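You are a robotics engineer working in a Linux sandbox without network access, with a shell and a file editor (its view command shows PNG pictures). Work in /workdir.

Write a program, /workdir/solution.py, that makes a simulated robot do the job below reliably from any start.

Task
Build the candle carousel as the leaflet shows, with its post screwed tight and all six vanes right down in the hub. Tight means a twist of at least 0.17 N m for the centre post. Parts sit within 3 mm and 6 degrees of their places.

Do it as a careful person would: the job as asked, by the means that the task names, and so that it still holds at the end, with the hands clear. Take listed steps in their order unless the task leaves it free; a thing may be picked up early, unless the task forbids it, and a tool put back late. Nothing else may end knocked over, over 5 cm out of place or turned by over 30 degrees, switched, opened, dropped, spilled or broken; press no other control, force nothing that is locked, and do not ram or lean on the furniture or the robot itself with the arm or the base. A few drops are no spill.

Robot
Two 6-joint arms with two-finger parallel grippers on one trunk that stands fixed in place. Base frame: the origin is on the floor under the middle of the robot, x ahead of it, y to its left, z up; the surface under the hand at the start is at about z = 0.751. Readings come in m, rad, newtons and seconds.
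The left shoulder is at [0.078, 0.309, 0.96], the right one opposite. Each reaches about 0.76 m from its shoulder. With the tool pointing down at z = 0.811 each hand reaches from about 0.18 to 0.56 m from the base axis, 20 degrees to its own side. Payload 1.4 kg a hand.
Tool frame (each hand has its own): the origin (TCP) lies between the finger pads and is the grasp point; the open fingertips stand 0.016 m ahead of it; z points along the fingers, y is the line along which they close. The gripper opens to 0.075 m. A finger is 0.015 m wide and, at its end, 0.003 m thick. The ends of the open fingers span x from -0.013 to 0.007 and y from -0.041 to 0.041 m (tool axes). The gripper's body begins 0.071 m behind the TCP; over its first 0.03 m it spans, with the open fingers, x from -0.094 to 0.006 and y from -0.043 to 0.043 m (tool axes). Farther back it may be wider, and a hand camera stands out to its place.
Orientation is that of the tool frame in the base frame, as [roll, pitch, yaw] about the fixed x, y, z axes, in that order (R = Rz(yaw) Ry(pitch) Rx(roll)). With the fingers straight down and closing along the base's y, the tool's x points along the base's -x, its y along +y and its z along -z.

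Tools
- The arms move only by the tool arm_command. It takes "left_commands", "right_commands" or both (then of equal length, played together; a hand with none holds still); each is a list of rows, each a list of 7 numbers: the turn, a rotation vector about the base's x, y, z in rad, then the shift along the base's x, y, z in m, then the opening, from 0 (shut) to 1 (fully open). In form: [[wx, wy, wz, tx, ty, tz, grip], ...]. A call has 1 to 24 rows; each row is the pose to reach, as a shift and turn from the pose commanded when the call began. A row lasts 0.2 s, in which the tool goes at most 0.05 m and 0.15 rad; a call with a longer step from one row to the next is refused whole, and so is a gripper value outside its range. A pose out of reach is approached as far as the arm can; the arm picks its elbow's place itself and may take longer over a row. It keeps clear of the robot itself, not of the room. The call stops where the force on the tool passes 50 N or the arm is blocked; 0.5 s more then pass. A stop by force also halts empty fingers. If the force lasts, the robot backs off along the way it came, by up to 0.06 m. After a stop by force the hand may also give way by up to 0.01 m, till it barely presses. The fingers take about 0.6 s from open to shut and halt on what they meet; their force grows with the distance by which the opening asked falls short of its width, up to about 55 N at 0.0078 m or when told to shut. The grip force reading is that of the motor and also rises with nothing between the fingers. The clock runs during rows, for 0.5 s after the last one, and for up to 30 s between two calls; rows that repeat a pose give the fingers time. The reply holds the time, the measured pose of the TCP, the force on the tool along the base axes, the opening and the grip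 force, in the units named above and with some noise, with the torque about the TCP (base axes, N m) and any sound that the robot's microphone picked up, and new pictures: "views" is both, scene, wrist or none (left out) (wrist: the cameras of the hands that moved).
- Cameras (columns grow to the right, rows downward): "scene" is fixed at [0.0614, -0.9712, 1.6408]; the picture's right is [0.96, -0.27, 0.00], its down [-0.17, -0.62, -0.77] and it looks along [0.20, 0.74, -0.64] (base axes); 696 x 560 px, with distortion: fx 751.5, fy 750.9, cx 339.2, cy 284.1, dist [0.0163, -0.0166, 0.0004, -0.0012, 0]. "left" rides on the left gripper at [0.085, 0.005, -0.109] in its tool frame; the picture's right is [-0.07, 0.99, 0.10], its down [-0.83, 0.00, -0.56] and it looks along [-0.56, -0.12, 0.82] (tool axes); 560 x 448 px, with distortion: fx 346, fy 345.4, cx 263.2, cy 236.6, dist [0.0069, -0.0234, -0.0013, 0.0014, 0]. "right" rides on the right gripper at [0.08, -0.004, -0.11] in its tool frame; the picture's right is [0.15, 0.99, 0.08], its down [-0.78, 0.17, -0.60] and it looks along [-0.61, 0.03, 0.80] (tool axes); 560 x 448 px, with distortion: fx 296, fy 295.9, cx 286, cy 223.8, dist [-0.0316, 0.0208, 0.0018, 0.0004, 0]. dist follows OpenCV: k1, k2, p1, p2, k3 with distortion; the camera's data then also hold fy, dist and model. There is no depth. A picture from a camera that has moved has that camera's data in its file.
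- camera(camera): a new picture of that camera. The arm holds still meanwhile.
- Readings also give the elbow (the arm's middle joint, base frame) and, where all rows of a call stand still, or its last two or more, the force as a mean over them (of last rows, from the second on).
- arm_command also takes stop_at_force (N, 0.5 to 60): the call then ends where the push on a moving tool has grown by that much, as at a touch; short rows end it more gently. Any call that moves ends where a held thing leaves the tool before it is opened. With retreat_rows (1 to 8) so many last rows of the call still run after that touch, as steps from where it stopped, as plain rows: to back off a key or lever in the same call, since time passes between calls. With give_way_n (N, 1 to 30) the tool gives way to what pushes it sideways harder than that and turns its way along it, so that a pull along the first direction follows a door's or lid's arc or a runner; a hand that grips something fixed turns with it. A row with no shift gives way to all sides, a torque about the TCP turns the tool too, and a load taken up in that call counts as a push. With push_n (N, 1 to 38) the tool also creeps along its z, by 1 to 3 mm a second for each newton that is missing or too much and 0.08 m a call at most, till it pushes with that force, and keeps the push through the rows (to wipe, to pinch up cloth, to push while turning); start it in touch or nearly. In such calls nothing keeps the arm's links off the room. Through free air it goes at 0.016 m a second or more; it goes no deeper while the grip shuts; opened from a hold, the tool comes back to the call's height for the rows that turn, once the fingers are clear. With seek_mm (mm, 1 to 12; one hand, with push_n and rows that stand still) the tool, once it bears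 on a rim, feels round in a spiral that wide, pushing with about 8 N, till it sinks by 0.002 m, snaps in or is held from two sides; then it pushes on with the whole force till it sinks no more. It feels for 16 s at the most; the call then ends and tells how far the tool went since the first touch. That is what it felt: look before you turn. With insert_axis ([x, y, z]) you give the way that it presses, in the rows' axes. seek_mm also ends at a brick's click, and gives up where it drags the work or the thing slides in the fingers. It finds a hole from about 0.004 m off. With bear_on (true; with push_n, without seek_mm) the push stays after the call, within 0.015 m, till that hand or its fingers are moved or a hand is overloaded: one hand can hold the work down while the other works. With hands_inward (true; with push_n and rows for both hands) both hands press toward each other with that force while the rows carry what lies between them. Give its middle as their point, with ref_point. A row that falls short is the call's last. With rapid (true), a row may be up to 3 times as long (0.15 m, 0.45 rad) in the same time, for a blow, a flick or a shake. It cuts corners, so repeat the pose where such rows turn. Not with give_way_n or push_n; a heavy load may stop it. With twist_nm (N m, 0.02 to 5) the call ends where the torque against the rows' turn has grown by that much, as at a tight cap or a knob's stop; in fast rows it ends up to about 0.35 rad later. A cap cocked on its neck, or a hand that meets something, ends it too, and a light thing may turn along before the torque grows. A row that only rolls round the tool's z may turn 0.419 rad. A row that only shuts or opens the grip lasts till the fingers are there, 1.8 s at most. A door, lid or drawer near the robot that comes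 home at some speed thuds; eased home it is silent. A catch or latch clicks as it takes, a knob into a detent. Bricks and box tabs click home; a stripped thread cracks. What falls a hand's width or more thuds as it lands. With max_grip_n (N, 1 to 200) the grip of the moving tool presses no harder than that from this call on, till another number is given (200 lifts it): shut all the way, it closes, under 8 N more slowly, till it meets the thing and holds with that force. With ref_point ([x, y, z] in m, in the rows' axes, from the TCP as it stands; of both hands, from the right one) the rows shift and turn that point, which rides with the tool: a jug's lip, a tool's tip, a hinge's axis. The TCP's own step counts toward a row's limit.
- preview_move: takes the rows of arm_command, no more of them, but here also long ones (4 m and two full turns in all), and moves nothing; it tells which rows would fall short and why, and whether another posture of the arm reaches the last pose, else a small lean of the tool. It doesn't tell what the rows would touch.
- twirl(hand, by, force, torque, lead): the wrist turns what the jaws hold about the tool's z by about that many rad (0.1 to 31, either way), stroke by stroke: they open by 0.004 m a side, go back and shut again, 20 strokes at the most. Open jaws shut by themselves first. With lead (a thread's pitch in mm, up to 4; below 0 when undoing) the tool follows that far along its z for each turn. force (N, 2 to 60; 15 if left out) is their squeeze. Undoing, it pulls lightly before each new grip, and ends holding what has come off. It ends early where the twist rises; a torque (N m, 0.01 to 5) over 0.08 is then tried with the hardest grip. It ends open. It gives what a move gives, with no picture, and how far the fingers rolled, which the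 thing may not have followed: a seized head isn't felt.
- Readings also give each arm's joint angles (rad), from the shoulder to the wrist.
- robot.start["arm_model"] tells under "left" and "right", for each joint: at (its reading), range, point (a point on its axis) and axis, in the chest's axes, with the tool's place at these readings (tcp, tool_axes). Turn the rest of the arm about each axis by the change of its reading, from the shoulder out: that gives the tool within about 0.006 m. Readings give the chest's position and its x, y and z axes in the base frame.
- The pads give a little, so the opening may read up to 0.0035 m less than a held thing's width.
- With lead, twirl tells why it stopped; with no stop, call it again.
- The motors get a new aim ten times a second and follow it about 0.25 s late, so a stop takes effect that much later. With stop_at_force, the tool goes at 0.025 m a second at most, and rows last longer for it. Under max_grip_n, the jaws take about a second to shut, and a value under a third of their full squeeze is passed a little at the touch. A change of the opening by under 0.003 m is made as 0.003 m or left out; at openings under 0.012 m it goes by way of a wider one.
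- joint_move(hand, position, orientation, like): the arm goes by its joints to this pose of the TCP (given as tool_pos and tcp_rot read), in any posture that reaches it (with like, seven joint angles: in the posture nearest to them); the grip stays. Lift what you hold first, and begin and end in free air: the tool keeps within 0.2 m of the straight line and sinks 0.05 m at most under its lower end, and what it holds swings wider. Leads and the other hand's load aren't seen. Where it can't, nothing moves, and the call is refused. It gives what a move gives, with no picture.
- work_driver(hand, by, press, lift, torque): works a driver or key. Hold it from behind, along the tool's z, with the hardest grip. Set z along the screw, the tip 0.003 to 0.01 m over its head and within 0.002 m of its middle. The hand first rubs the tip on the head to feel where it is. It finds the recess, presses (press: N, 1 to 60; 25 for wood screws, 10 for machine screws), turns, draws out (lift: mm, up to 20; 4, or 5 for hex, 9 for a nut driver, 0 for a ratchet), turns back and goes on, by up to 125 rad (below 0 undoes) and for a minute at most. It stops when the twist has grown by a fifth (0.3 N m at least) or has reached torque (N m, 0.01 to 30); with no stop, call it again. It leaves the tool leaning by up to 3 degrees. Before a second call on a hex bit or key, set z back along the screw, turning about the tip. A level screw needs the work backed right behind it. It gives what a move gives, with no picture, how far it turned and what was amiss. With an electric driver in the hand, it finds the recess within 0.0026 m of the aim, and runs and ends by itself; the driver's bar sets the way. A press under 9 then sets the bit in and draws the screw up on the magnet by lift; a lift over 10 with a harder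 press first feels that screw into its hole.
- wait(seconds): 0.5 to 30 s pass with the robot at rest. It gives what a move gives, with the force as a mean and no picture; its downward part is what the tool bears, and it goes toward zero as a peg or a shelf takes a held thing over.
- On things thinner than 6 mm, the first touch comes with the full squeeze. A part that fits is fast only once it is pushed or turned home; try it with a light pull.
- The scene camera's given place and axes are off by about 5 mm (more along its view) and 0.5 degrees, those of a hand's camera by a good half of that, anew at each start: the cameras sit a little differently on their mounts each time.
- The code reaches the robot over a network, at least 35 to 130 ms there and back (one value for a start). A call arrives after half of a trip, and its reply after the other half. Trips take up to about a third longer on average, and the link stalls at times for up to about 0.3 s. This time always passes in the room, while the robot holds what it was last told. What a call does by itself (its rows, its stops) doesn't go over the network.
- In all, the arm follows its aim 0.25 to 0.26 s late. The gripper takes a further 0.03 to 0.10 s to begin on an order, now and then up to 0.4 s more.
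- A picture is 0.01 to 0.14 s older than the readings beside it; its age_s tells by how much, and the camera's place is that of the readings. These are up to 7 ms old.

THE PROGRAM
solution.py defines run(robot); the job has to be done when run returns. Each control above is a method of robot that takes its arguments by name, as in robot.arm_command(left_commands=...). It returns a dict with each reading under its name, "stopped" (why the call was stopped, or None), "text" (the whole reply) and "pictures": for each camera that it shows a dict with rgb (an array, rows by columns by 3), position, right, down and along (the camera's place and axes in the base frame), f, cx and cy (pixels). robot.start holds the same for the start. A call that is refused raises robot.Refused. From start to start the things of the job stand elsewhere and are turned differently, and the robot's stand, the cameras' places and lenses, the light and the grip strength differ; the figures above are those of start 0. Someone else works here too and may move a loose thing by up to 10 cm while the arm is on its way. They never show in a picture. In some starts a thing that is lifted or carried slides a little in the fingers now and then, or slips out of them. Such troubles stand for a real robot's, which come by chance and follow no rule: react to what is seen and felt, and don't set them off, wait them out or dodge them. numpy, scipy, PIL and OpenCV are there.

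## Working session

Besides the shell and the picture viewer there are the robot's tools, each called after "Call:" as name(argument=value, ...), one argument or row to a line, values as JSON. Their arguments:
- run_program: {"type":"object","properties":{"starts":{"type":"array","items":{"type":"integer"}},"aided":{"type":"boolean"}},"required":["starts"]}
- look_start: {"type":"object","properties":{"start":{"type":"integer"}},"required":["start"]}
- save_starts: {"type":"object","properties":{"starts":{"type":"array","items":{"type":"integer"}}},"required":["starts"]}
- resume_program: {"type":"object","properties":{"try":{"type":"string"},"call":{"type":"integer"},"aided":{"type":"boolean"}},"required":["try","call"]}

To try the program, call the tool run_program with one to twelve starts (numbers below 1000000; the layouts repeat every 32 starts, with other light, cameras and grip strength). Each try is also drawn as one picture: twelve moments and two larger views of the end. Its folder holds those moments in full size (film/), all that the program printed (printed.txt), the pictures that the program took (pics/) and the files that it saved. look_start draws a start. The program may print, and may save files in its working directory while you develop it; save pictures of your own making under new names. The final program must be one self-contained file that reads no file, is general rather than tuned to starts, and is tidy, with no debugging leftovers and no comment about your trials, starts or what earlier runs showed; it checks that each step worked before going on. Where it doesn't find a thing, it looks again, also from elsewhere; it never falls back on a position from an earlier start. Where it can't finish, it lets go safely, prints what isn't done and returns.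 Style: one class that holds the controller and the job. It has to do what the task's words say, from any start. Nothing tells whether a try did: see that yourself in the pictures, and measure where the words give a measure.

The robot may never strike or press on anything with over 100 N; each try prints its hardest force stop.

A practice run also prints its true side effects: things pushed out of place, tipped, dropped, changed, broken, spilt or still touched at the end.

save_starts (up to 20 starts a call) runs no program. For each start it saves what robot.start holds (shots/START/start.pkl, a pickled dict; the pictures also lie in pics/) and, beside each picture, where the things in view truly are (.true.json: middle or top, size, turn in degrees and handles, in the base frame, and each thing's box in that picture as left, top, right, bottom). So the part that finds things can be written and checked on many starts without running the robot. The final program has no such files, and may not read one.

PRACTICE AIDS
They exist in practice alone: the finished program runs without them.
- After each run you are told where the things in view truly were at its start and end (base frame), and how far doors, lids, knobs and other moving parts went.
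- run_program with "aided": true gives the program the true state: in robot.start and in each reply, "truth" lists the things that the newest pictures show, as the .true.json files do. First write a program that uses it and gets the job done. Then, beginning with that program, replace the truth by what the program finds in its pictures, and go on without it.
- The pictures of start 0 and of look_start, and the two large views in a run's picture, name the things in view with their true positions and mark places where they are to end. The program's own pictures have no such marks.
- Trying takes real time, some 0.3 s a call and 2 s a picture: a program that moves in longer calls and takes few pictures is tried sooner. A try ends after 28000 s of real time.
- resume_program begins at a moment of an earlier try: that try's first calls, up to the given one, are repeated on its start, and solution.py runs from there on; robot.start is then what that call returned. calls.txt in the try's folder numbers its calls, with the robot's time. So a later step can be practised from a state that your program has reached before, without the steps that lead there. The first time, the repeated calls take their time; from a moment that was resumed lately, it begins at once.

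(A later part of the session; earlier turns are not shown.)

```bash
cd /workdir && cat src/a_geom.py src/b_shapes.py
```

```text
"""Builds the candle carousel: post, four candles, hub and six vanes, in the leaflet's order.

Every part is found by fitting its outline to the hand cameras' pictures. The arms first
calibrate themselves on the carousel's base; from then on all poses are true ones, in metres
in the robot's base frame. The parts' own measures are in millimetres at their smallest size.
"""
import cv2
import numpy as np
from numpy.linalg import inv, norm
from scipy import ndimage
from scipy.optimize import least_squares
from scipy.spatial import ConvexHull
from scipy.spatial.transform import Rotation
from scipy.stats import theilslopes

DEG = np.pi / 180
MM = 1e-3
X, Y, Z = np.eye(3)


class Record:
    """A bag of named values."""

    def __init__(self, **values):
        vars(self).update(values)


# ---------------------------------------------------------------- poses

def pose(turn=(0, 0, 0), place=(0, 0, 0)):
    """4 x 4 poses from rotation vectors and places (one or many)."""
    turn, place = np.broadcast_arrays(np.asarray(turn, float), np.asarray(place, float))
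    T = np.zeros(turn.shape[:-1] + (4, 4))
    T[..., :3, :3] = Rotation.from_rotvec(turn.reshape(-1, 3).copy()).as_matrix().reshape(turn.shape + (3,))
    T[..., :3, 3] = place
    T[..., 3, 3] = 1
    return T


def shift(by):
    return pose(place=by)


def frame(place, z, x):
    """The pose at this place with this z axis, its x axis as near to x as can be."""
    T = shift(place)
    T[:3, 2] = unit(z)
    T[:3, 1] = unit(np.cross(z, x))
    T[:3, 0] = np.cross(T[:3, 1], T[:3, 2])
    return T


def about(point, turn):
    """A turn about an axis through this point."""
    return pose(turn, point) @ shift(-np.asarray(point))


def twist(T):
    """Rotation vector and place of a pose, as six numbers."""
    return np.concatenate([Rotation.from_matrix(T[..., :3, :3]).as_rotvec(), T[..., :3, 3]], -1)


def apart(A, B, degrees, millimetres):
    """How far poses differ, counting so many degrees or millimetres as one."""
    return norm(twist(inv(A) @ B) / np.repeat([degrees * DEG, millimetres * MM], 3), axis=-1)


def between(A, B, parts):
    """Poses on the straight way from A to B."""
    parts = np.asarray(parts)[:, None]
    T = pose(parts * twist(B @ inv(A))[:3]) @ A
    T[:, :3, 3] = A[:3, 3] + parts * (B[:3, 3] - A[:3, 3])
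    return T


def apply(T, points):
    return np.asarray(points) @ T[:3, :3].T + T[:3, 3]


def unit(v):
    return v / np.maximum(norm(v, axis=-1, keepdims=True), 1e-12)


def heading(v):
    return np.arctan2(v[..., 1], v[..., 0])


def angle(a, b):
    return np.arccos(np.clip((unit(a) * unit(b)).sum(-1), -1, 1))


def wrap(a, period=2 * np.pi):
    return (a + period / 2) % period - period / 2


def grid(*axes):
    """All combinations of the values, one per row."""
    return np.stack(np.meshgrid(*axes, indexing="ij"), -1).reshape(-1, len(axes)).astype(float)


# ---------------------------------------------------------------- the arm

SHOULDER_OUT, UPPER_ARM, WRIST_LINK = 0.02, 0.264, 0.074
FOREARM, FOREARM_BEND = np.hypot(0.245, 0.06), np.arctan2(0.06, 0.245)
WRIST_TO_TCP = np.array([0.044, 0, 0.1663])
TOOL_AHEAD = pose(Y * np.pi / 2)
JOINT_LOW = np.array([-2.5, -1.53, 0.035, -1.535, -1.535, -2.059])
JOINT_HIGH = np.array([2.5, 2.05, 3.05, 1.535, 1.535, 2.059])
OPEN = 0.075


def forward(shoulder, q):
    """Tool pose, and the places of elbow, wrist pitch joint and wrist, for joint angles."""
    q = np.asarray(q)[..., None]
    out = np.cos(q[..., 0, :]) * X + np.sin(q[..., 0, :]) * Y
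    upper = q[..., 1, :]
    fore = upper + q[..., 2, :] - FOREARM_BEND
    last = upper + q[..., 2, :] + q[..., 3, :]
    elbow = shoulder + SHOULDER_OUT * out + UPPER_ARM * (np.sin(upper) * out + np.cos(upper) * Z)
    knuckle = elbow + FOREARM * (np.sin(fore) * out + np.cos(fore) * Z)
    wrist = knuckle + WRIST_LINK * (np.sin(last) * out + np.cos(last) * Z)
    T = (pose(q[..., 0, :] * Z, wrist) @ pose((last - np.pi / 2) * Y) @ pose(q[..., 4, :] * Z)
         @ pose(q[..., 5, :] * X) @ TOOL_AHEAD @ shift(WRIST_TO_TCP))
    return T, elbow, knuckle, wrist


def jacobian(shoulder, q):
    """Turn and shift of the tool for each joint's motion, one joint per row."""
    T, moved = forward(shoulder, q)[0], forward(shoulder, q + 1e-5 * np.eye(6))[0]
    return np.c_[twist(moved @ inv(T))[:, :3], moved[:, :3, 3] - T[:3, 3]] / 1e-5


def inverse(shoulder, T):
    """Joint angles for tool poses, and how far they stay from the arm's limits (below 0: out of reach)."""
    wrist = T[..., :3, 3] - T[..., :3, :3] @ WRIST_TO_TCP - shoulder
    swing = heading(wrist)
    R = pose(-swing[..., None] * Z) @ T @ TOOL_AHEAD.T
    pitch = np.arctan2(-R[..., 2, 0], R[..., 0, 0])
    side = np.arcsin(np.clip(R[..., 1, 0], -1, 1))
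    roll = np.arctan2(-R[..., 1, 2], R[..., 1, 1])
    out = norm(wrist[..., :2], axis=-1) - SHOULDER_OUT - WRIST_LINK * np.cos(pitch)
    up = wrist[..., 2] + WRIST_LINK * np.sin(pitch)
    stretch = (out ** 2 + up ** 2 - UPPER_ARM ** 2 - FOREARM ** 2) / (2 * UPPER_ARM * FOREARM)
    bend = np.arccos(np.clip(stretch, -1, 1))
    upper = np.arctan2(out, up) - np.arctan2(FOREARM * np.sin(bend), UPPER_ARM + FOREARM * np.cos(bend))
    elbow = bend + FOREARM_BEND
    q = np.stack([swing, upper, elbow, pitch + np.pi / 2 - upper - elbow, side, roll], -1)
    slack = np.minimum(q - JOINT_LOW, JOINT_HIGH - q).min(-1)
    return q, np.minimum(slack, 1.5 * (0.96 - stretch))


# ---------------------------------------------------------------- shapes

BASE_R, BASE_TOP, WASHER_TOP, STUD_TOP = 70, 16.6, 20.2, 28.6
CUP_TOP, CUP_R, CUP_BORE = 31.25, 9.7, 7.2
CUPS = 48.05 * unit(np.array([[1., 1, 0], [-1, 1, 0], [-1, -1, 0], [1, -1, 0]]))
POST_R, POST_TOP, PIN_TOP = 11, 120.9, 145.8
CANDLE_R, CANDLE_TOP = 6, 70
HUB_R, HUB_TOP, SLOT_R = 24, 24, 15.45
STEM_HALF, TAB_DEPTH, BLADE_END = 5.8, 22.8, 81.35
BOARDS = {"vane board": [((-120, -129.5, 0), (120, 129.5, 5), "slate"), ((-110, -102, 5), (-87, 102, 30), "pale"),
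                         ((7, -102, 5), (30, 102, 30), "pale")],
          "post board": [((-120, -129.5, 0), (120, 129.5, 10.5), "pale"), ((-94, -97, 10.5), (94, -60, 27), "brown")]}
LEAFLET_SHEET = pose(54.4 * DEG * X, -0.0965 * Y)


def ring(radius, z, centre=(0, 0), count=32):
    a = np.arange(count) * 2 * np.pi / count
    return np.c_[centre[0] + radius * np.cos(a), centre[1] + radius * np.sin(a), np.full(count, z)]


def lathe(*profile, centre=(0, 0), count=32):
    return np.vstack([ring(radius, z, centre, count) for radius, z in profile])


def make_shape(pieces, marks=(), scale=MM):
    """A shape from convex pieces (corners, stuff) and flat marks on them (corners, stuff, sign).

    A mark's sign is 1 where the stuff lies inside it and -1 where it lies around it.
    """
    items = [Record(corners=c * scale, stuff=stuff, sign=1) for c, stuff in pieces]
    for item in items:
        item.planes = np.unique(ConvexHull(item.corners).equations.round(6), axis=0)
        item.centre = (item.corners.min(0) + item.corners.max(0)) / 2
        item.radius = norm(item.corners - item.centre, axis=1).max()
    return Record(pieces=items, marks=[Record(corners=c * scale, stuff=s, sign=g) for c, s, g in marks])


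def part_shapes(scale):
    """The shapes of the carousel's parts at this scale (metres per nominal millimetre)."""
    cups = [(lathe((CUP_R, BASE_TOP), (CUP_R, CUP_TOP), centre=c), "brass") for c in CUPS]
    rims = [(ring(r, CUP_TOP, c), "brass", sign) for c in CUPS for r, sign in ((CUP_R, 1), (CUP_BORE, -1))]
    disc = lathe((BASE_R, 2.9), (BASE_R, 11.8), (65, 16.3), count=72)
    washer = lathe((12.75, BASE_TOP), (12.75, WASHER_TOP))
    post = [(lathe((12.95, 0), (12.95, 7.8), (10.5, 11.3)), "brown"),
            (lathe((10.5, 11.3), (6.85, 27.7)), "brown"),
            (lathe((6.85, 27.7), (6.72, 75.6)), "brown"),
            (lathe((6.72, 75.6), (POST_R, 88.2), (POST_R, POST_TOP - 3), (7, POST_TOP)), "brown"),
            (lathe((1.5, POST_TOP), (1.5, PIN_TOP), count=8), None)]
    candle = lathe((CANDLE_R, 0), (CANDLE_R, CANDLE_TOP - 3), (2, CANDLE_TOP), count=24)
    hub = lathe((HUB_R - .8, 0), (HUB_R, .8), (HUB_R, HUB_TOP - .8), (HUB_R - .8, HUB_TOP), count=60)
    slot = grid([SLOT_R - 5.25, SLOT_R + 5.25], [-2.33, 2.33], [HUB_TOP])
    slots = [(apply(pose(k * 60 * DEG * Z), slot), "dark", 1) for k in range(6)]
    corner = np.linspace(104.6, 0, 7) * DEG
    half = np.vstack([[31.6, 10.27], np.c_[BLADE_END - 7.4 + 7.4 * np.cos(corner), 13.66 + 7.4 * np.sin(corner)]])
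    blade = np.array([[x, y * side, z] for x, y in half for side in (-1, 1) for z in (-1, 1)])
    vane = [apply(pose(30 * DEG * X), blade), grid([-4.65, 36], [-1.9, 1.9], [-STEM_HALF, STEM_HALF]),
            grid([-4.65, 4.65], [-1.9, 1.9], [-TAB_DEPTH, STEM_HALF])]
    sheet = apply(LEAFLET_SHEET, grid([-0.21, 0.21], [0, 0.326], [-0.002, 0]))
    return {"base": make_shape([(disc, "blue"), (washer, "brass")] + cups, rims, scale),
            "post": make_shape(post, (), scale),
            "candle": make_shape([(candle, "red")], (), scale),
            "hub": make_shape([(hub, "red")], slots, scale),
            "vane": make_shape([(corners, "pale") for corners in vane], (), scale),
            "leaflet": make_shape([(sheet, "white")], (), 1.0),
            **{kind: make_shape([(grid(*zip(low, high)), stuff) for low, high, stuff in boxes], (), scale)
               for kind, boxes in BOARDS.items()}}


def joined(shape, part, T):
    """The shape with a part added at T."""
    pieces = make_shape([(apply(T, piece.corners), piece.stuff) for piece in part.pieces], (), 1.0).pieces
    return Record(pieces=shape.pieces + pieces, marks=shape.marks)


def gripper_shape(opening):
    """Fingers and body of a gripper, in its tool frame."""
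    cuts = np.array([[[5.3, 0, 16], [5.3, 2.6, 16], [-6.7, 0, 16], [-6.7, 2.6, 16]],
                     [[4.8, 0, -11], [4.8, 8.4, -11], [-29.5, .5, -11], [-29.5, 8.4, -11]],
                     [[6.2, 3, -58], [6.2, 26.2, -58], [-80, 6.4, -58], [-80, 26.2, -58]]]) + Y * opening / MM / 2
    fingers = [(cuts[k:k + 2].reshape(-1, 3) * [1, side, 1], "dark") for k in (0, 1) for side in (-1, 1)]
    wide = max(45, opening / MM / 2 + 30)
    return make_shape(fingers + [(grid([-95, 9], [-wide, wide], [-92, -57]), None),
                                 (grid([-72, -16], [-28, 28], [-200, -92]), None)])
```

```bash
cd /workdir && cat src/c_vision.py
```

```text
# ---------------------------------------------------------------- pictures

ROUGH = ((12, False), (8, False), (5, False), (3, False), (2, True), (1.5, True))
CLOSE = ROUGH[1:]
FINE = ROUGH[3:]


def step(x):
    return 0.5 + 0.5 * np.tanh(x / 2)


def colour_maps(rgb, white):
    """How much each pixel looks like each stuff, from 0 to 1."""
    logs = np.log(cv2.GaussianBlur(rgb, (0, 0), 0.8) / white + 6)
    warm, yellow, light = logs[..., 0] - logs[..., 1], logs[..., 1] - logs[..., 2], logs.max(2)
    red, not_green = step((warm - 0.8 * yellow - 0.3) / 0.04), step((warm + 0.06) / 0.015)
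    wood = step((warm + yellow + 0.15 * (light - 5) - 0.13) / 0.025) * not_green
    paper = step((light - 5.05) / 0.06) * step((0.02 - yellow) / 0.02) * step((warm + 0.1) / 0.015)
    return {"red": red * step((warm - 0.3) / 0.04),
            "blue": step((-yellow - 0.17) / 0.04),
            "green": (1 - not_green) * step((yellow + 0.08) / 0.02),
            "brass": step((yellow - 0.3) / 0.08) * step((0.8 * yellow - warm) / 0.05),
            "brown": step((warm - 0.2) / 0.025) * (1 - red),
            "pale": wood * (1 - red),
            "slate": not_green,
            "white": cv2.morphologyEx(paper, cv2.MORPH_CLOSE, np.ones((61, 61), np.uint8)),
            "dark": np.clip(5 - light, 0, 1.2)}


def camera_pose(picture):
    return frame(picture["position"], np.array(picture["along"]), np.array(picture["right"]))


def make_view(picture, white=np.ones(3, np.float32)):
    """A picture freed of its lens distortion, with its colour maps and its camera's pose."""
    focal = np.array([picture["f"], picture.get("fy", picture["f"])])
    centre = np.array([picture["cx"], picture["cy"]])
    K = np.array([[focal[0], 0, centre[0]], [0, focal[1], centre[1]], [0, 0, 1]])
    height, width = picture["rgb"].shape[:2]
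    dist = np.array(picture.get("dist", np.zeros(5)), float)
    u, v = cv2.initUndistortRectifyMap(K, dist, None, K, (width, height), cv2.CV_32FC1)
    rgb = cv2.remap(np.asarray(picture["rgb"], np.float32), u, v, cv2.INTER_CUBIC,
                    borderMode=cv2.BORDER_REPLICATE).clip(0, 255)
    valid = ((u > 1) & (u < width - 2) & (v > 1) & (v < height - 2)).astype(np.float32)
    return Record(rgb=rgb, valid=valid, focal=focal, centre=centre, T=camera_pose(picture),
                  maps=colour_maps(rgb, white), hands=[])


def project(view, points):
    p = apply(inv(view.T), points)
    return p[..., :2] / np.maximum(p[..., 2:], 0.005) * view.focal + view.centre


def rays(view, pixels):
    flat = (np.asarray(pixels) - view.centre) / view.focal
    return unit(np.concatenate([flat, np.ones_like(flat[..., :1])], -1)) @ view.T[:3, :3].T


def on_level(view, pixels, z):
    """Where the pixels' rays meet the height z."""
    ray = rays(view, pixels)
    return view.T[:3, 3] + ray * (z - view.T[2, 3]) / np.minimum(ray[..., 2:], -1e-3)


def sample(image, pixels):
    pixels = pixels.astype(np.float32)
    return cv2.remap(image, pixels[..., 0], pixels[..., 1], cv2.INTER_LINEAR)


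def silhouette(view, things, stuff=False):
    """Mask of the things in the picture; with stuff, only where that stuff shows."""
    mask = np.zeros(view.valid.shape, np.uint8)
    for thing in things:
        for piece in thing.shape.pieces:
            corners = apply(thing.T, piece.corners)
            if apply(inv(view.T), corners)[:, 2].max() > 0.01:
                hull = cv2.convexHull((project(view, corners).clip(-2e4, 2e4) * 16).astype(np.int32))
                cv2.fillConvexPoly(mask, hull, int(stuff in (False, piece.stuff)), shift=4)
    return mask


def first_hit(piece, eye, ends, swell=0.0):
    """How far along the ways from eye to ends (1: at the end) each enters the piece; inf where it misses."""
    way = ends - eye
    hit = np.full(len(way), np.inf)
    near = norm(np.cross(unit(way), piece.centre - eye), axis=1) < piece.radius + 2 * swell
    if near.any():
        slope = way[near] @ piece.planes[:, :3].T + 1e-15
        part = (swell - piece.planes[:, :3] @ eye - piece.planes[:, 3]) / slope
        enter, leave = np.where(slope < 0, part, 0).max(1), np.where(slope > 0, part, np.inf).min(1)
        hit[near] = np.where(enter < leave, enter, np.inf)
    return hit


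def outline(view, thing, others, gap):
    """Points on the thing's visible edges (in its own frame), their picture normals and their items."""
    items = thing.shape.pieces + thing.shape.marks
    points, normals, owner = [np.zeros((0, 3))], [np.zeros((0, 2))], [np.zeros(0, int)]
    for k, item in enumerate(items):
        if item.stuff is None:
            continue
        pixels = project(view, apply(thing.T, item.corners))
        a = cv2.convexHull(pixels.astype(np.float32), returnPoints=False)[:, 0]
        b = np.roll(a, -1)
        length = norm(pixels[b] - pixels[a], axis=1)
        along, ends = unit(pixels[b] - pixels[a]), np.cumsum(length)
        at = np.arange(gap / 2, min(ends[-1], 2500), gap)
        before, side, after = (np.searchsorted(ends, (at + d) % max(ends[-1], 1e-9)) for d in (-1.5, 0, 1.5))
        straight = (along[before] * along[after]).sum(1) > 0.7
        at, side = at[straight], side[straight]
        part = ((ends[side] - at) / length[side])[:, None]
        points.append(item.corners[a[side]] * part + item.corners[b[side]] * (1 - part))
        normals.append(along[side, ::-1] * [1, -1])
        owner.append(np.full(len(at), k))
    points, normals, owner = np.vstack(points), np.vstack(normals), np.concatenate(owner)
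    camera = inv(thing.T) @ view.T
    eye = camera[:3, 3]
    far = norm(points - eye, axis=1)
    beside = points + normals @ camera[:3, :2].T * (2 * far / view.focal[0])[:, None]
    keep = np.ones(len(points), bool)
    for k, piece in enumerate(thing.shape.pieces):
        alike = np.array([item.stuff == piece.stuff for item in items])[owner]
        covered = first_hit(piece, eye, points) < 1 - 0.4 * MM / far
        merged = first_hit(piece, eye, beside) < np.where(alike, np.inf, 1 - 4 * MM / far)
        keep &= (owner == k) | ~(covered | merged & (owner < len(thing.shape.pieces)))
    total = max(keep.sum(), 1)
    for other in others:
        into = inv(other.T) @ thing.T
        start, ends = apply(into, eye), apply(into, points)
        for piece in other.shape.pieces:
            keep &= first_hit(piece, start, ends, 0.8 * MM) > 1 - 2 * MM / far
    return points[keep], normals[keep], owner[keep], total


def find_edges(view, thing, others, reach, sharp):
    """Seeks each outline point's edge across the outline: by the stuff's colour map or, sharp, by any contrast."""
    points, normals, owner, total = outline(view, thing, others + view.hands, 2 if sharp else 3)
    if len(points) == 0:
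        return Record(points=points, normals=normals, pixels=normals, weight=np.zeros(0), total=total)
    items = thing.shape.pieces + thing.shape.marks
    pixels = project(view, apply(thing.T, points))
    offsets = np.arange(-reach - 3, reach + 3.01, 0.5)
    lines = pixels[:, None] + offsets[:, None] * normals[:, None]
    stuff = np.zeros(lines.shape[:2])
    for k in np.unique(owner):
        stuff[owner == k] = items[k].sign * sample(view.maps[items[k].stuff], lines[owner == k])
    count = len(offsets) - 12
    score = sum(stuff[:, 6 - j:6 - j + count] - stuff[:, 6 + j:6 + j + count] for j in (2, 4, 6)) / 3
    weight = np.clip((score.max(1) - 0.2) / 0.4, 0, 1)
    if sharp:
        rgb = sum(sample(view.rgb, lines + d * normals[:, None, ::-1] * [1, -1]) for d in (-1, 0, 1)) / 3
        score = norm(rgb[:, 8:-4] + rgb[:, 7:-5] - rgb[:, 5:-7] - rgb[:, 4:-8], axis=2) / 2
        weight = np.clip((score.max(1) - 6) / 25, 0, 1) * (0.3 + 0.7 * weight)
    offsets, row = offsets[6:-6], np.arange(len(points))
    best = (score * np.exp(-0.35 * (offsets / reach) ** 2)).argmax(1)
    for _ in range(2):
        best = best.clip(1, count - 2)
        best += np.stack([score[row, best + d] for d in (-1, 0, 1)]).argmax(0) - 1
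    weight = weight * ((best > 0) & (best < count - 1))
    best = best.clip(1, count - 2)
    left, top, right = (score[row, best + d] for d in (-1, 0, 1))
    offset = offsets[best] + 0.5 * np.clip(0.5 * (left - right) / np.minimum(left - 2 * top + right, -1e-6), -1, 1)
    seen = sample(view.valid, lines).min(1) > 0.99
    return Record(points=points[seen], normals=normals[seen], weight=weight[seen], total=total,
                  pixels=(pixels + offset[:, None] * normals)[seen])


def fit(views, things, others=(), passes=ROUGH, view_doubt=(0.4 * DEG, 1.5 * MM)):
    """Moves the things till their outlines lie on the pictures' edges.

    Each thing's doubt (six spreads in its own frame) ties it to the pose it came with. The first
    view counts as exact; the others' cameras may give by view_doubt. Sets each thing's match (the
    share of its visible outline that found an edge), seen (the share that is visible) and spread.
    """
    views = [Record(**vars(view)) for view in views]
    bodies = list(things) + views[1:]
    anchors = [body.T for body in bodies]
    ties = np.concatenate([thing.doubt for thing in things] + [np.repeat(view_doubt, 3)] * (len(views) - 1)) ** -2.0
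    for reach, sharp in passes:
        found = [(i, j, find_edges(view, thing, [o for o in [*things, *others] if o is not thing], reach, sharp))
                 for i, thing in enumerate(things) for j, view in enumerate(views)]
        for width in max(reach / 4, 0.5) * np.array([2, 1, 1]):
            H = np.diag(ties)
            g = ties * np.concatenate([twist(inv(body.T) @ anchor) for body, anchor in zip(bodies, anchors)])
            for i, j, edges in found:
                view = views[j]
                into = inv(view.T) @ things[i].T
                p = apply(into, edges.points)
                edges.miss = ((edges.pixels - p[:, :2] / p[:, 2:] * view.focal - view.centre) * edges.normals).sum(1)
                pull = edges.normals * view.focal / p[:, 2:]
                pull = np.c_[pull, -(pull * p[:, :2]).sum(1) / p[:, 2]]
                J = np.zeros((len(p), len(ties)))
                J[:, 6 * i:6 * i + 6] = np.c_[np.cross(edges.points, pull @ into[:3, :3]), pull @ into[:3, :3]]
                if j:
                    column = 6 * (len(things) + j - 1)
                    J[:, column:column + 6] = -np.c_[np.cross(p, pull), pull]
                weight = edges.weight / (width ** 2 + edges.miss ** 2) / 3
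                H += J.T @ (J * weight[:, None])
                g += J.T @ (weight * edges.miss)
            for body, change in zip(bodies, np.linalg.solve(H, g).reshape(-1, 6)):
                body.T = body.T @ pose(change[:3], change[3:])
    covariance = inv(H)
    for i, thing in enumerate(things):
        mine = [edges for k, _, edges in found if k == i]
        good = np.concatenate([(abs(edges.miss) < 1) & (edges.weight > 0.2) for edges in mine])
        thing.match, thing.support = good.sum() / max(len(good), 12), 2 * good.sum() - len(good)
        thing.seen = max(len(edges.points) / edges.total for edges in mine)
        thing.spread = covariance[6 * i:6 * i + 6, 6 * i:6 * i + 6]
    return views


def filled(view, thing, others):
    """How much of the thing's visible bulk shows its stuff."""
    stuff, eye = thing.shape.pieces[0].stuff, view.T[:3, 3]
    dots = np.vstack([apply(thing.T, piece.centre + part * (piece.corners - piece.centre))
                      for piece in thing.shape.pieces if piece.stuff == stuff for part in (0.3, 0.6)])
    free = sample(view.valid, project(view, dots[None]))[0] > 0.99
    for other in [thing, *others, *view.hands]:
        for piece in other.shape.pieces:
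            if other is not thing or piece.stuff != stuff:
                free &= first_hit(piece, apply(inv(other.T), eye), apply(inv(other.T), dots), 1 * MM) > 1
    return (sample(view.maps[stuff], project(view, dots[None]))[0] @ free + 3) / (free.sum() + 3)


def slide_onto(view, thing, stuff, reach):
    """Moves the thing across the picture, by up to reach pixels, onto the best patch of its stuff."""
    inner = silhouette(view, [thing], stuff)
    outer = cv2.dilate(inner, np.ones((11, 11), np.uint8))
    x, y, w, h = cv2.boundingRect(outer)
    if w == 0:
        return
    evidence = (view.maps[stuff] - 0.5) * view.valid * (1 - silhouette(view, view.hands))
    evidence = np.pad(evidence.astype(np.float32), reach)[y:y + h + 2 * reach, x:x + w + 2 * reach]
    score = cv2.matchTemplate(evidence, (2.0 * inner - outer).astype(np.float32)[y:y + h, x:x + w], cv2.TM_CCORR)
    middle = np.array([x + w / 2, y + h / 2])
    old, new = rays(view, [middle, middle + cv2.minMaxLoc(score)[3] - reach])
    thing.T = about(view.T[:3, 3], np.cross(old, new)) @ thing.T


def spin_onto(views, thing, span):
    """Turns the thing about its own axis, within this span, till its pieces and marks show their stuffs."""
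    angles = np.arange(-span / 2, span / 2, 2 * DEG)
    turns, score = pose(angles[:, None] * Z), -0.1 * abs(angles)
    for item in thing.shape.pieces + thing.shape.marks:
        dots = (item.corners + item.corners.mean(0)) / 2 @ np.swapaxes(turns[:, :3, :3], 1, 2)
        for view in views if item.stuff else ():
            score += item.sign * sample(view.maps[item.stuff], project(view, apply(thing.T, dots))).mean(1)
    thing.T = thing.T @ turns[score.argmax()]


def doubt(lean, turn, across, along=None):
    """Spreads of a pose in its own frame, from degrees and millimetres; turn and along are about its z."""
    return np.array([lean * DEG, lean * DEG, turn * DEG, across * MM, across * MM, (along or across) * MM])
```

```bash
cd /workdir && cat src/d_room.py src/e_search.py src/f_grasps.py
```

```text
# ---------------------------------------------------------------- clearance

def block(low, high, round_=0.0, T=np.eye(4), scale=1.0):
    """A box between two corners in the frame T, its upright edges rounded."""
    low, high = np.array(low) * scale, np.array(high) * scale
    return Record(T=T @ shift((low + high) / 2), half=(high - low) / 2, round=round_ * scale)


def column(radius, low, high, centre=(0, 0), scale=1.0):
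    x, y = centre[:2]
    return block((x - radius, y - radius, low), (x + radius, y + radius, high), radius, scale=scale)


def part_blocks(scale):
    """The parts as obstacles."""
    base = [column(BASE_R, 0, BASE_TOP, scale=scale)] + [column(CUP_R, 0, CUP_TOP, cup, scale) for cup in CUPS]
    post = [column(*size, scale=scale) for size in ((13, 0, 14), (7, 14, 78), (POST_R, 78, POST_TOP), (2, 0, PIN_TOP))]
    boards = {kind: [block(low, high, scale=scale) for low, high, _ in boxes] for kind, boxes in BOARDS.items()}
    return {"base": base, "post": post, **boards,
            "leaflet": [block((-0.215, 0, -0.2), (0.215, 0.335, 0.004), T=LEAFLET_SHEET)],
            "candle": [column(CANDLE_R, 0, CANDLE_TOP + 5, scale=scale)],
            "hub": [column(HUB_R, 0, HUB_TOP, scale=scale)],
            "vane": [block((-5, -2, -STEM_HALF), (36, 2, STEM_HALF), scale=scale),
                     block((-5, -2, -TAB_DEPTH), (5, 2, 0), scale=scale),
                     block((31, -15, -1), (55, 15, 1), T=pose(30 * DEG * X), scale=scale),
                     block((50, -21, -1), (BLADE_END, 21, 1), 7, pose(30 * DEG * X), scale)]}


def placed(blocks, T):
    return [Record(T=T @ b.T, half=b.half, round=b.round) for b in blocks]


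def distance(blocks, points, far=0.06):
    """Distance of each point from the nearest block, up to far."""
    flat = points.reshape(-1, 3)
    columns = np.ascontiguousarray(flat.T)
    result = np.full(len(flat), far)
    for b in blocks:
        span = abs(b.T[:3, :3]) @ b.half + far
        near = np.flatnonzero(abs(columns[2] - b.T[2, 3]) < span[2])
        for axis in (1, 0):
            near = near[abs(columns[axis, near] - b.T[axis, 3]) < span[axis]]
        p = abs((flat[near] - b.T[:3, 3]) @ b.T[:3, :3]) - b.half + [b.round, b.round, 0]
        side = np.hypot(*np.maximum(p[:, :2], 0).T) + np.minimum(np.maximum(p[:, 0], p[:, 1]), 0) - b.round
        d = np.hypot(np.maximum(side, 0), np.maximum(p[:, 2], 0)) + np.minimum(np.maximum(side, p[:, 2]), 0)
        result[near] = np.minimum(result[near], d)
    return result.reshape(points.shape[:-1])


def block_dots(blocks, pitch=0.012):
    """Points that fill the blocks."""
    dots = []
    for b in blocks:
        p = grid(*[np.linspace(-h, h, int(2 * h / pitch) + 2) for h in b.half])
        core = p[:, :2].clip(b.round - b.half[:2], b.half[:2] - b.round)
        p[:, :2] = core + unit(p[:, :2] - core) * np.minimum(norm(p[:, :2] - core, axis=1), b.round)[:, None]
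        dots.append(apply(b.T, p))
    return np.vstack(dots)


def hand_balls(opening, camera):
    """Gripper and camera as balls (x, y, z, radius) in the tool frame; the fingertips need less room than the rest."""
    cuts = ((16, -6.7, 2.8, 2), (8, -13.5, 4.4, 3), (0, -20, 6, 4), (-11, -29.5, 8.4, 4),
            (-25, -44, 14, 5), (-40, -64, 20, 6), (-55, -94, 26, 7))
    fingers = [[x, side * (opening / MM / 2 + y), z, min(-2.5 - z / 4, 0)] for z, back, thick, count in cuts
               for x in np.linspace(back, 5.5, count) for y in (0, thick) for side in (-1, 1)]
    body = [[x, y, -77, 16] for x in (-82, -56, -31, -6) for y in (-30, 0, 30)]
    body += [[-44, 0, z, 32] for z in (-110, -140, -170)]
    lens = apply(camera, [0, 0, -0.014])
    rod = np.c_[np.linspace([-0.016, 0, -0.12], lens, 7), [0.007] * 6 + [0.021]]
    return np.vstack([np.array(fingers + body) * MM, rod])


# ---------------------------------------------------------------- searching the table

CELL = 0.004
CORNER, CELLS = np.array([0.12, -0.85, 0]), (205, 425)
PLACES = (CORNER + CELL * grid(range(CELLS[0]), range(CELLS[1]), [0])).reshape(*CELLS, 3)
RACKS = {("vane board", "vane"): grid([-97.5, 20], [-78, 0, 78], [30 + STEM_HALF]),
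         ("post board", "candle"): grid([-69, -23, 23, 69], [-78.5], [14])}
LIES = {"post": [(0, 0), (91, 0)], "candle": [(0, 0), (90, 0)], "hub": [(0, 0), (90, 0), (180, 0)],
        "vane": [(-30, 14), (-90, -12), (138, 0), (100, -10), (-30, -5), (-90, -30), (-90, 8)]}


def from_above(view, image, z):
    """The picture as it would lie on the level z, as a map of the work area."""
    K = np.array([[view.focal[0], 0, view.centre[0]], [0, view.focal[1], view.centre[1]], [0, 0, 1]])
    to_pixels = K @ inv(view.T)[:3] @ [[0, CELL, CORNER[0]], [CELL, 0, CORNER[1]], [0, 0, z], [0, 0, 1]]
    return cv2.warpPerspective(image, to_pixels, CELLS[::-1], flags=cv2.INTER_LINEAR | cv2.WARP_INVERSE_MAP)


def usable(view, hidden=()):
    """Weights of the pixels that look past the hands and the hidden things: the steeper down, the more."""
    height, width = view.valid.shape
    down = -rays(view, grid(range(0, height, 8), range(0, width, 8))[:, ::-1])[:, 2].astype(np.float32)
    down = cv2.resize(down.reshape(-(-height // 8), -1), (width, height)).clip(0, 1)
    covered = (cv2.dilate(silhouette(view, view.hands), np.ones((13, 13), np.uint8))
               | cv2.dilate(silhouette(view, hidden), np.ones((5, 5), np.uint8)))
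    return view.valid * down ** 4 * (1 - covered)


def evidence(views, weights, stuff, levels):
    """How much the views agree, from -1 to 1, that each cell of these levels is of this stuff."""
    images = [np.dstack([(2 * view.maps[stuff] - 1) * weight, weight]) for view, weight in zip(views, weights)]
    sums = np.stack([sum(from_above(view, image, z) for view, image in zip(views, images)) for z in levels], 2)
    return sums[..., 0] / (sums[..., 1] + 0.1)


def probes(shape, lie, count):
    """Dots in and beside the shape as it lies: their places, their stuffs and their weights (negative beside it)."""
    chance, dots, stuffs, weights = np.random.default_rng(0), [], [], []
    pieces = [piece for piece in shape.pieces if piece.stuff]
    for piece in pieces:
        inner = chance.uniform(piece.corners.min(0), piece.corners.max(0), (40000, 3))
        inner = apply(lie, inner[(inner @ piece.planes[:, :3].T + piece.planes[:, 3]).max(1) < 0])
        outer = inner + 0.013 * unit(chance.normal(size=inner.shape) * [1, 1, 0])
        for other in pieces:
            sides = ConvexHull(apply(lie, other.corners)[:, :2]).equations
            outer = outer[((outer[:, :2] @ sides[:, :2].T + sides[:, 2]).max(1) > 0.004) | (other.stuff != piece.stuff)]
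        share = int(count * piece.radius ** 1.5 / sum(other.radius ** 1.5 for other in pieces))
        for group, weight in ((inner[:share], 0.55 / count), (outer[:share], -0.45 / count)):
            dots += list(group)
            stuffs += [piece.stuff] * len(group)
            weights += [weight] * len(group)
    return np.array(dots), stuffs, np.array(weights, np.float32)


def likely_poses(views, weights, shape, lies, headings, area, table, lift):
    """Scores the shape in each lie and heading all over the table, and up to lift above it; the best come first."""
    names = sorted({piece.stuff for piece in shape.pieces} - {None})
    corners, core = np.vstack([piece.corners for piece in shape.pieces]), shape.pieces[0]
    heights = [apply(lie, corners - core.centre)[:, 2] for lie in lies]
    levels = table + CELL * np.arange(-1, (max(map(np.ptp, heights)) + lift) / CELL + 3)
    volume = np.stack([evidence(views, weights, name, levels) for name in names], -1)
    strides = np.array(volume.strides) // volume.itemsize
    stride = 1 + int(core.radius / 0.07)
    scores, poses = [], []
    for lie, height in zip(lies, heights):
        dots, stuffs, shares = probes(shape, lie, 80 * stride)
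        dots -= apply(lie, core.centre)
        low = int(-height.min() / CELL) + 1
        layers = volume[:, :, low:low + int(lift / CELL) + 1, names.index(core.stuff)] * area[..., None]
        layers = ndimage.maximum_filter(layers, (6 * stride - 5, 6 * stride - 5, 1))[::stride, ::stride]
        cells = np.argwhere(layers >= max(0.1, np.sort(layers, axis=None)[-8000:][0])) * [stride, stride, 1] + [0, 0, low]
        turns = pose(np.arange(*headings, 10 * DEG / stride)[:, None] * Z)
        starts = (cells @ strides[:3])[:, None] + [names.index(stuff) for stuff in stuffs]
        score = np.stack([volume.take(starts + np.rint(apply(turn, dots) / CELL).astype(int) @ strides[:3], mode="clip")
                          @ shares for turn in turns], 1)
        scores.append(score.max(1))
        poses.append(shift(CORNER + cells * CELL + levels[0] * Z) @ turns[score.argmax(1)] @ lie @ shift(-core.centre))
    scores = np.concatenate(scores)
    return np.vstack(poses)[np.argsort(-scores)[:(scores > 0.15).sum()]]


def middle(thing):
    return apply(thing.T, np.mean([piece.centre for piece in thing.shape.pieces[:2]], axis=0))


def gap(thing, other):
    return norm(middle(thing) - middle(other))


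# ---------------------------------------------------------------- grasps

HAND_DOWN = pose(np.pi * Y)
HOVER, LIFT = 0.045, 0.035
RELAY = 4.0

# Where the fingers may close: place, roll of their closing line about x, width, depth between them, cost.
SITES = {"post": [((0, 0, 104), 0, 2 * POST_R, 9, 2 * RELAY), ((0, 0, 50), 0, 13, 6, RELAY)],
         "candle": [((0, 0, 58), 0, 2 * CANDLE_R, 9, 2 * RELAY), ((0, 0, 14), 0, 2 * CANDLE_R, 4, RELAY)],
         "hub": [((0, 0, 15), 0, 2 * HUB_R, 7, RELAY)],
         "vane": [((8, 0, 2), 0, 3.8, 5, 2 * RELAY), ((24, 0, 0), 0, 3.8, 3, RELAY + 0.5),
                  ((24, 0, 0), 90, 2 * STEM_HALF, 3, RELAY + 0.5), ((74, 0, 0), 30, 42.1, 6, RELAY),
                  ((68, 13, 7.5), 120, 2, 4, RELAY), ((68, -13, -7.5), 120, 2, 4, RELAY)]}


def hand_turn(yaw, pitch=0.0):
    """Tool orientations: fingers down, camera looking toward yaw, then leaned ahead."""
    yaw, pitch = (np.asarray(a, float)[..., None] for a in (yaw, pitch))
    return pose(yaw * Z) @ pose(-pitch * Y) @ HAND_DOWN


def make_grasps(site, scale, round_, leans=(-180, 179), play=0.018):
    """Tool poses that close on a site, in its part's frame; a round part can be taken from all sides."""
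    place, roll, width, depth, cost = site
    yaw, lean = grid(np.arange(0, 360, 15 if round_ else 180), np.arange(leans[0], leans[1] + 1, 7.5)).T
    T = (pose(roll * DEG * X, np.array(place) * scale) @ hand_turn(yaw * DEG, lean * DEG)
         @ shift(np.array([0.3 * depth, 0, depth - 16]) * MM))
    return Record(T=T, yaw=yaw, lean=lean, costs=np.full(len(T), float(cost)), width=width * scale,
                  opening=min(width * scale + play, OPEN))


def part_grasps(kind, blocks, scale):
    """A loose part's grasps, site by site; those whose fingers would close on more than the site are barred."""
    families, dots = [make_grasps(site, scale, kind != "vane") for site in SITES[kind]], block_dots(blocks, 0.005)
    for grasps in families:
        x, y, z = np.moveaxis((dots - grasps.T[:, None, :3, 3]) @ grasps.T[:, :3, :3], 2, 0) / MM
        caught = (z < 18) & (x < 7) & (x > 0.85 * z - 23) & (abs(y) > grasps.width / MM / 2 + 1)
        grasps.costs[caught.any(1)] = np.inf
    return families
```

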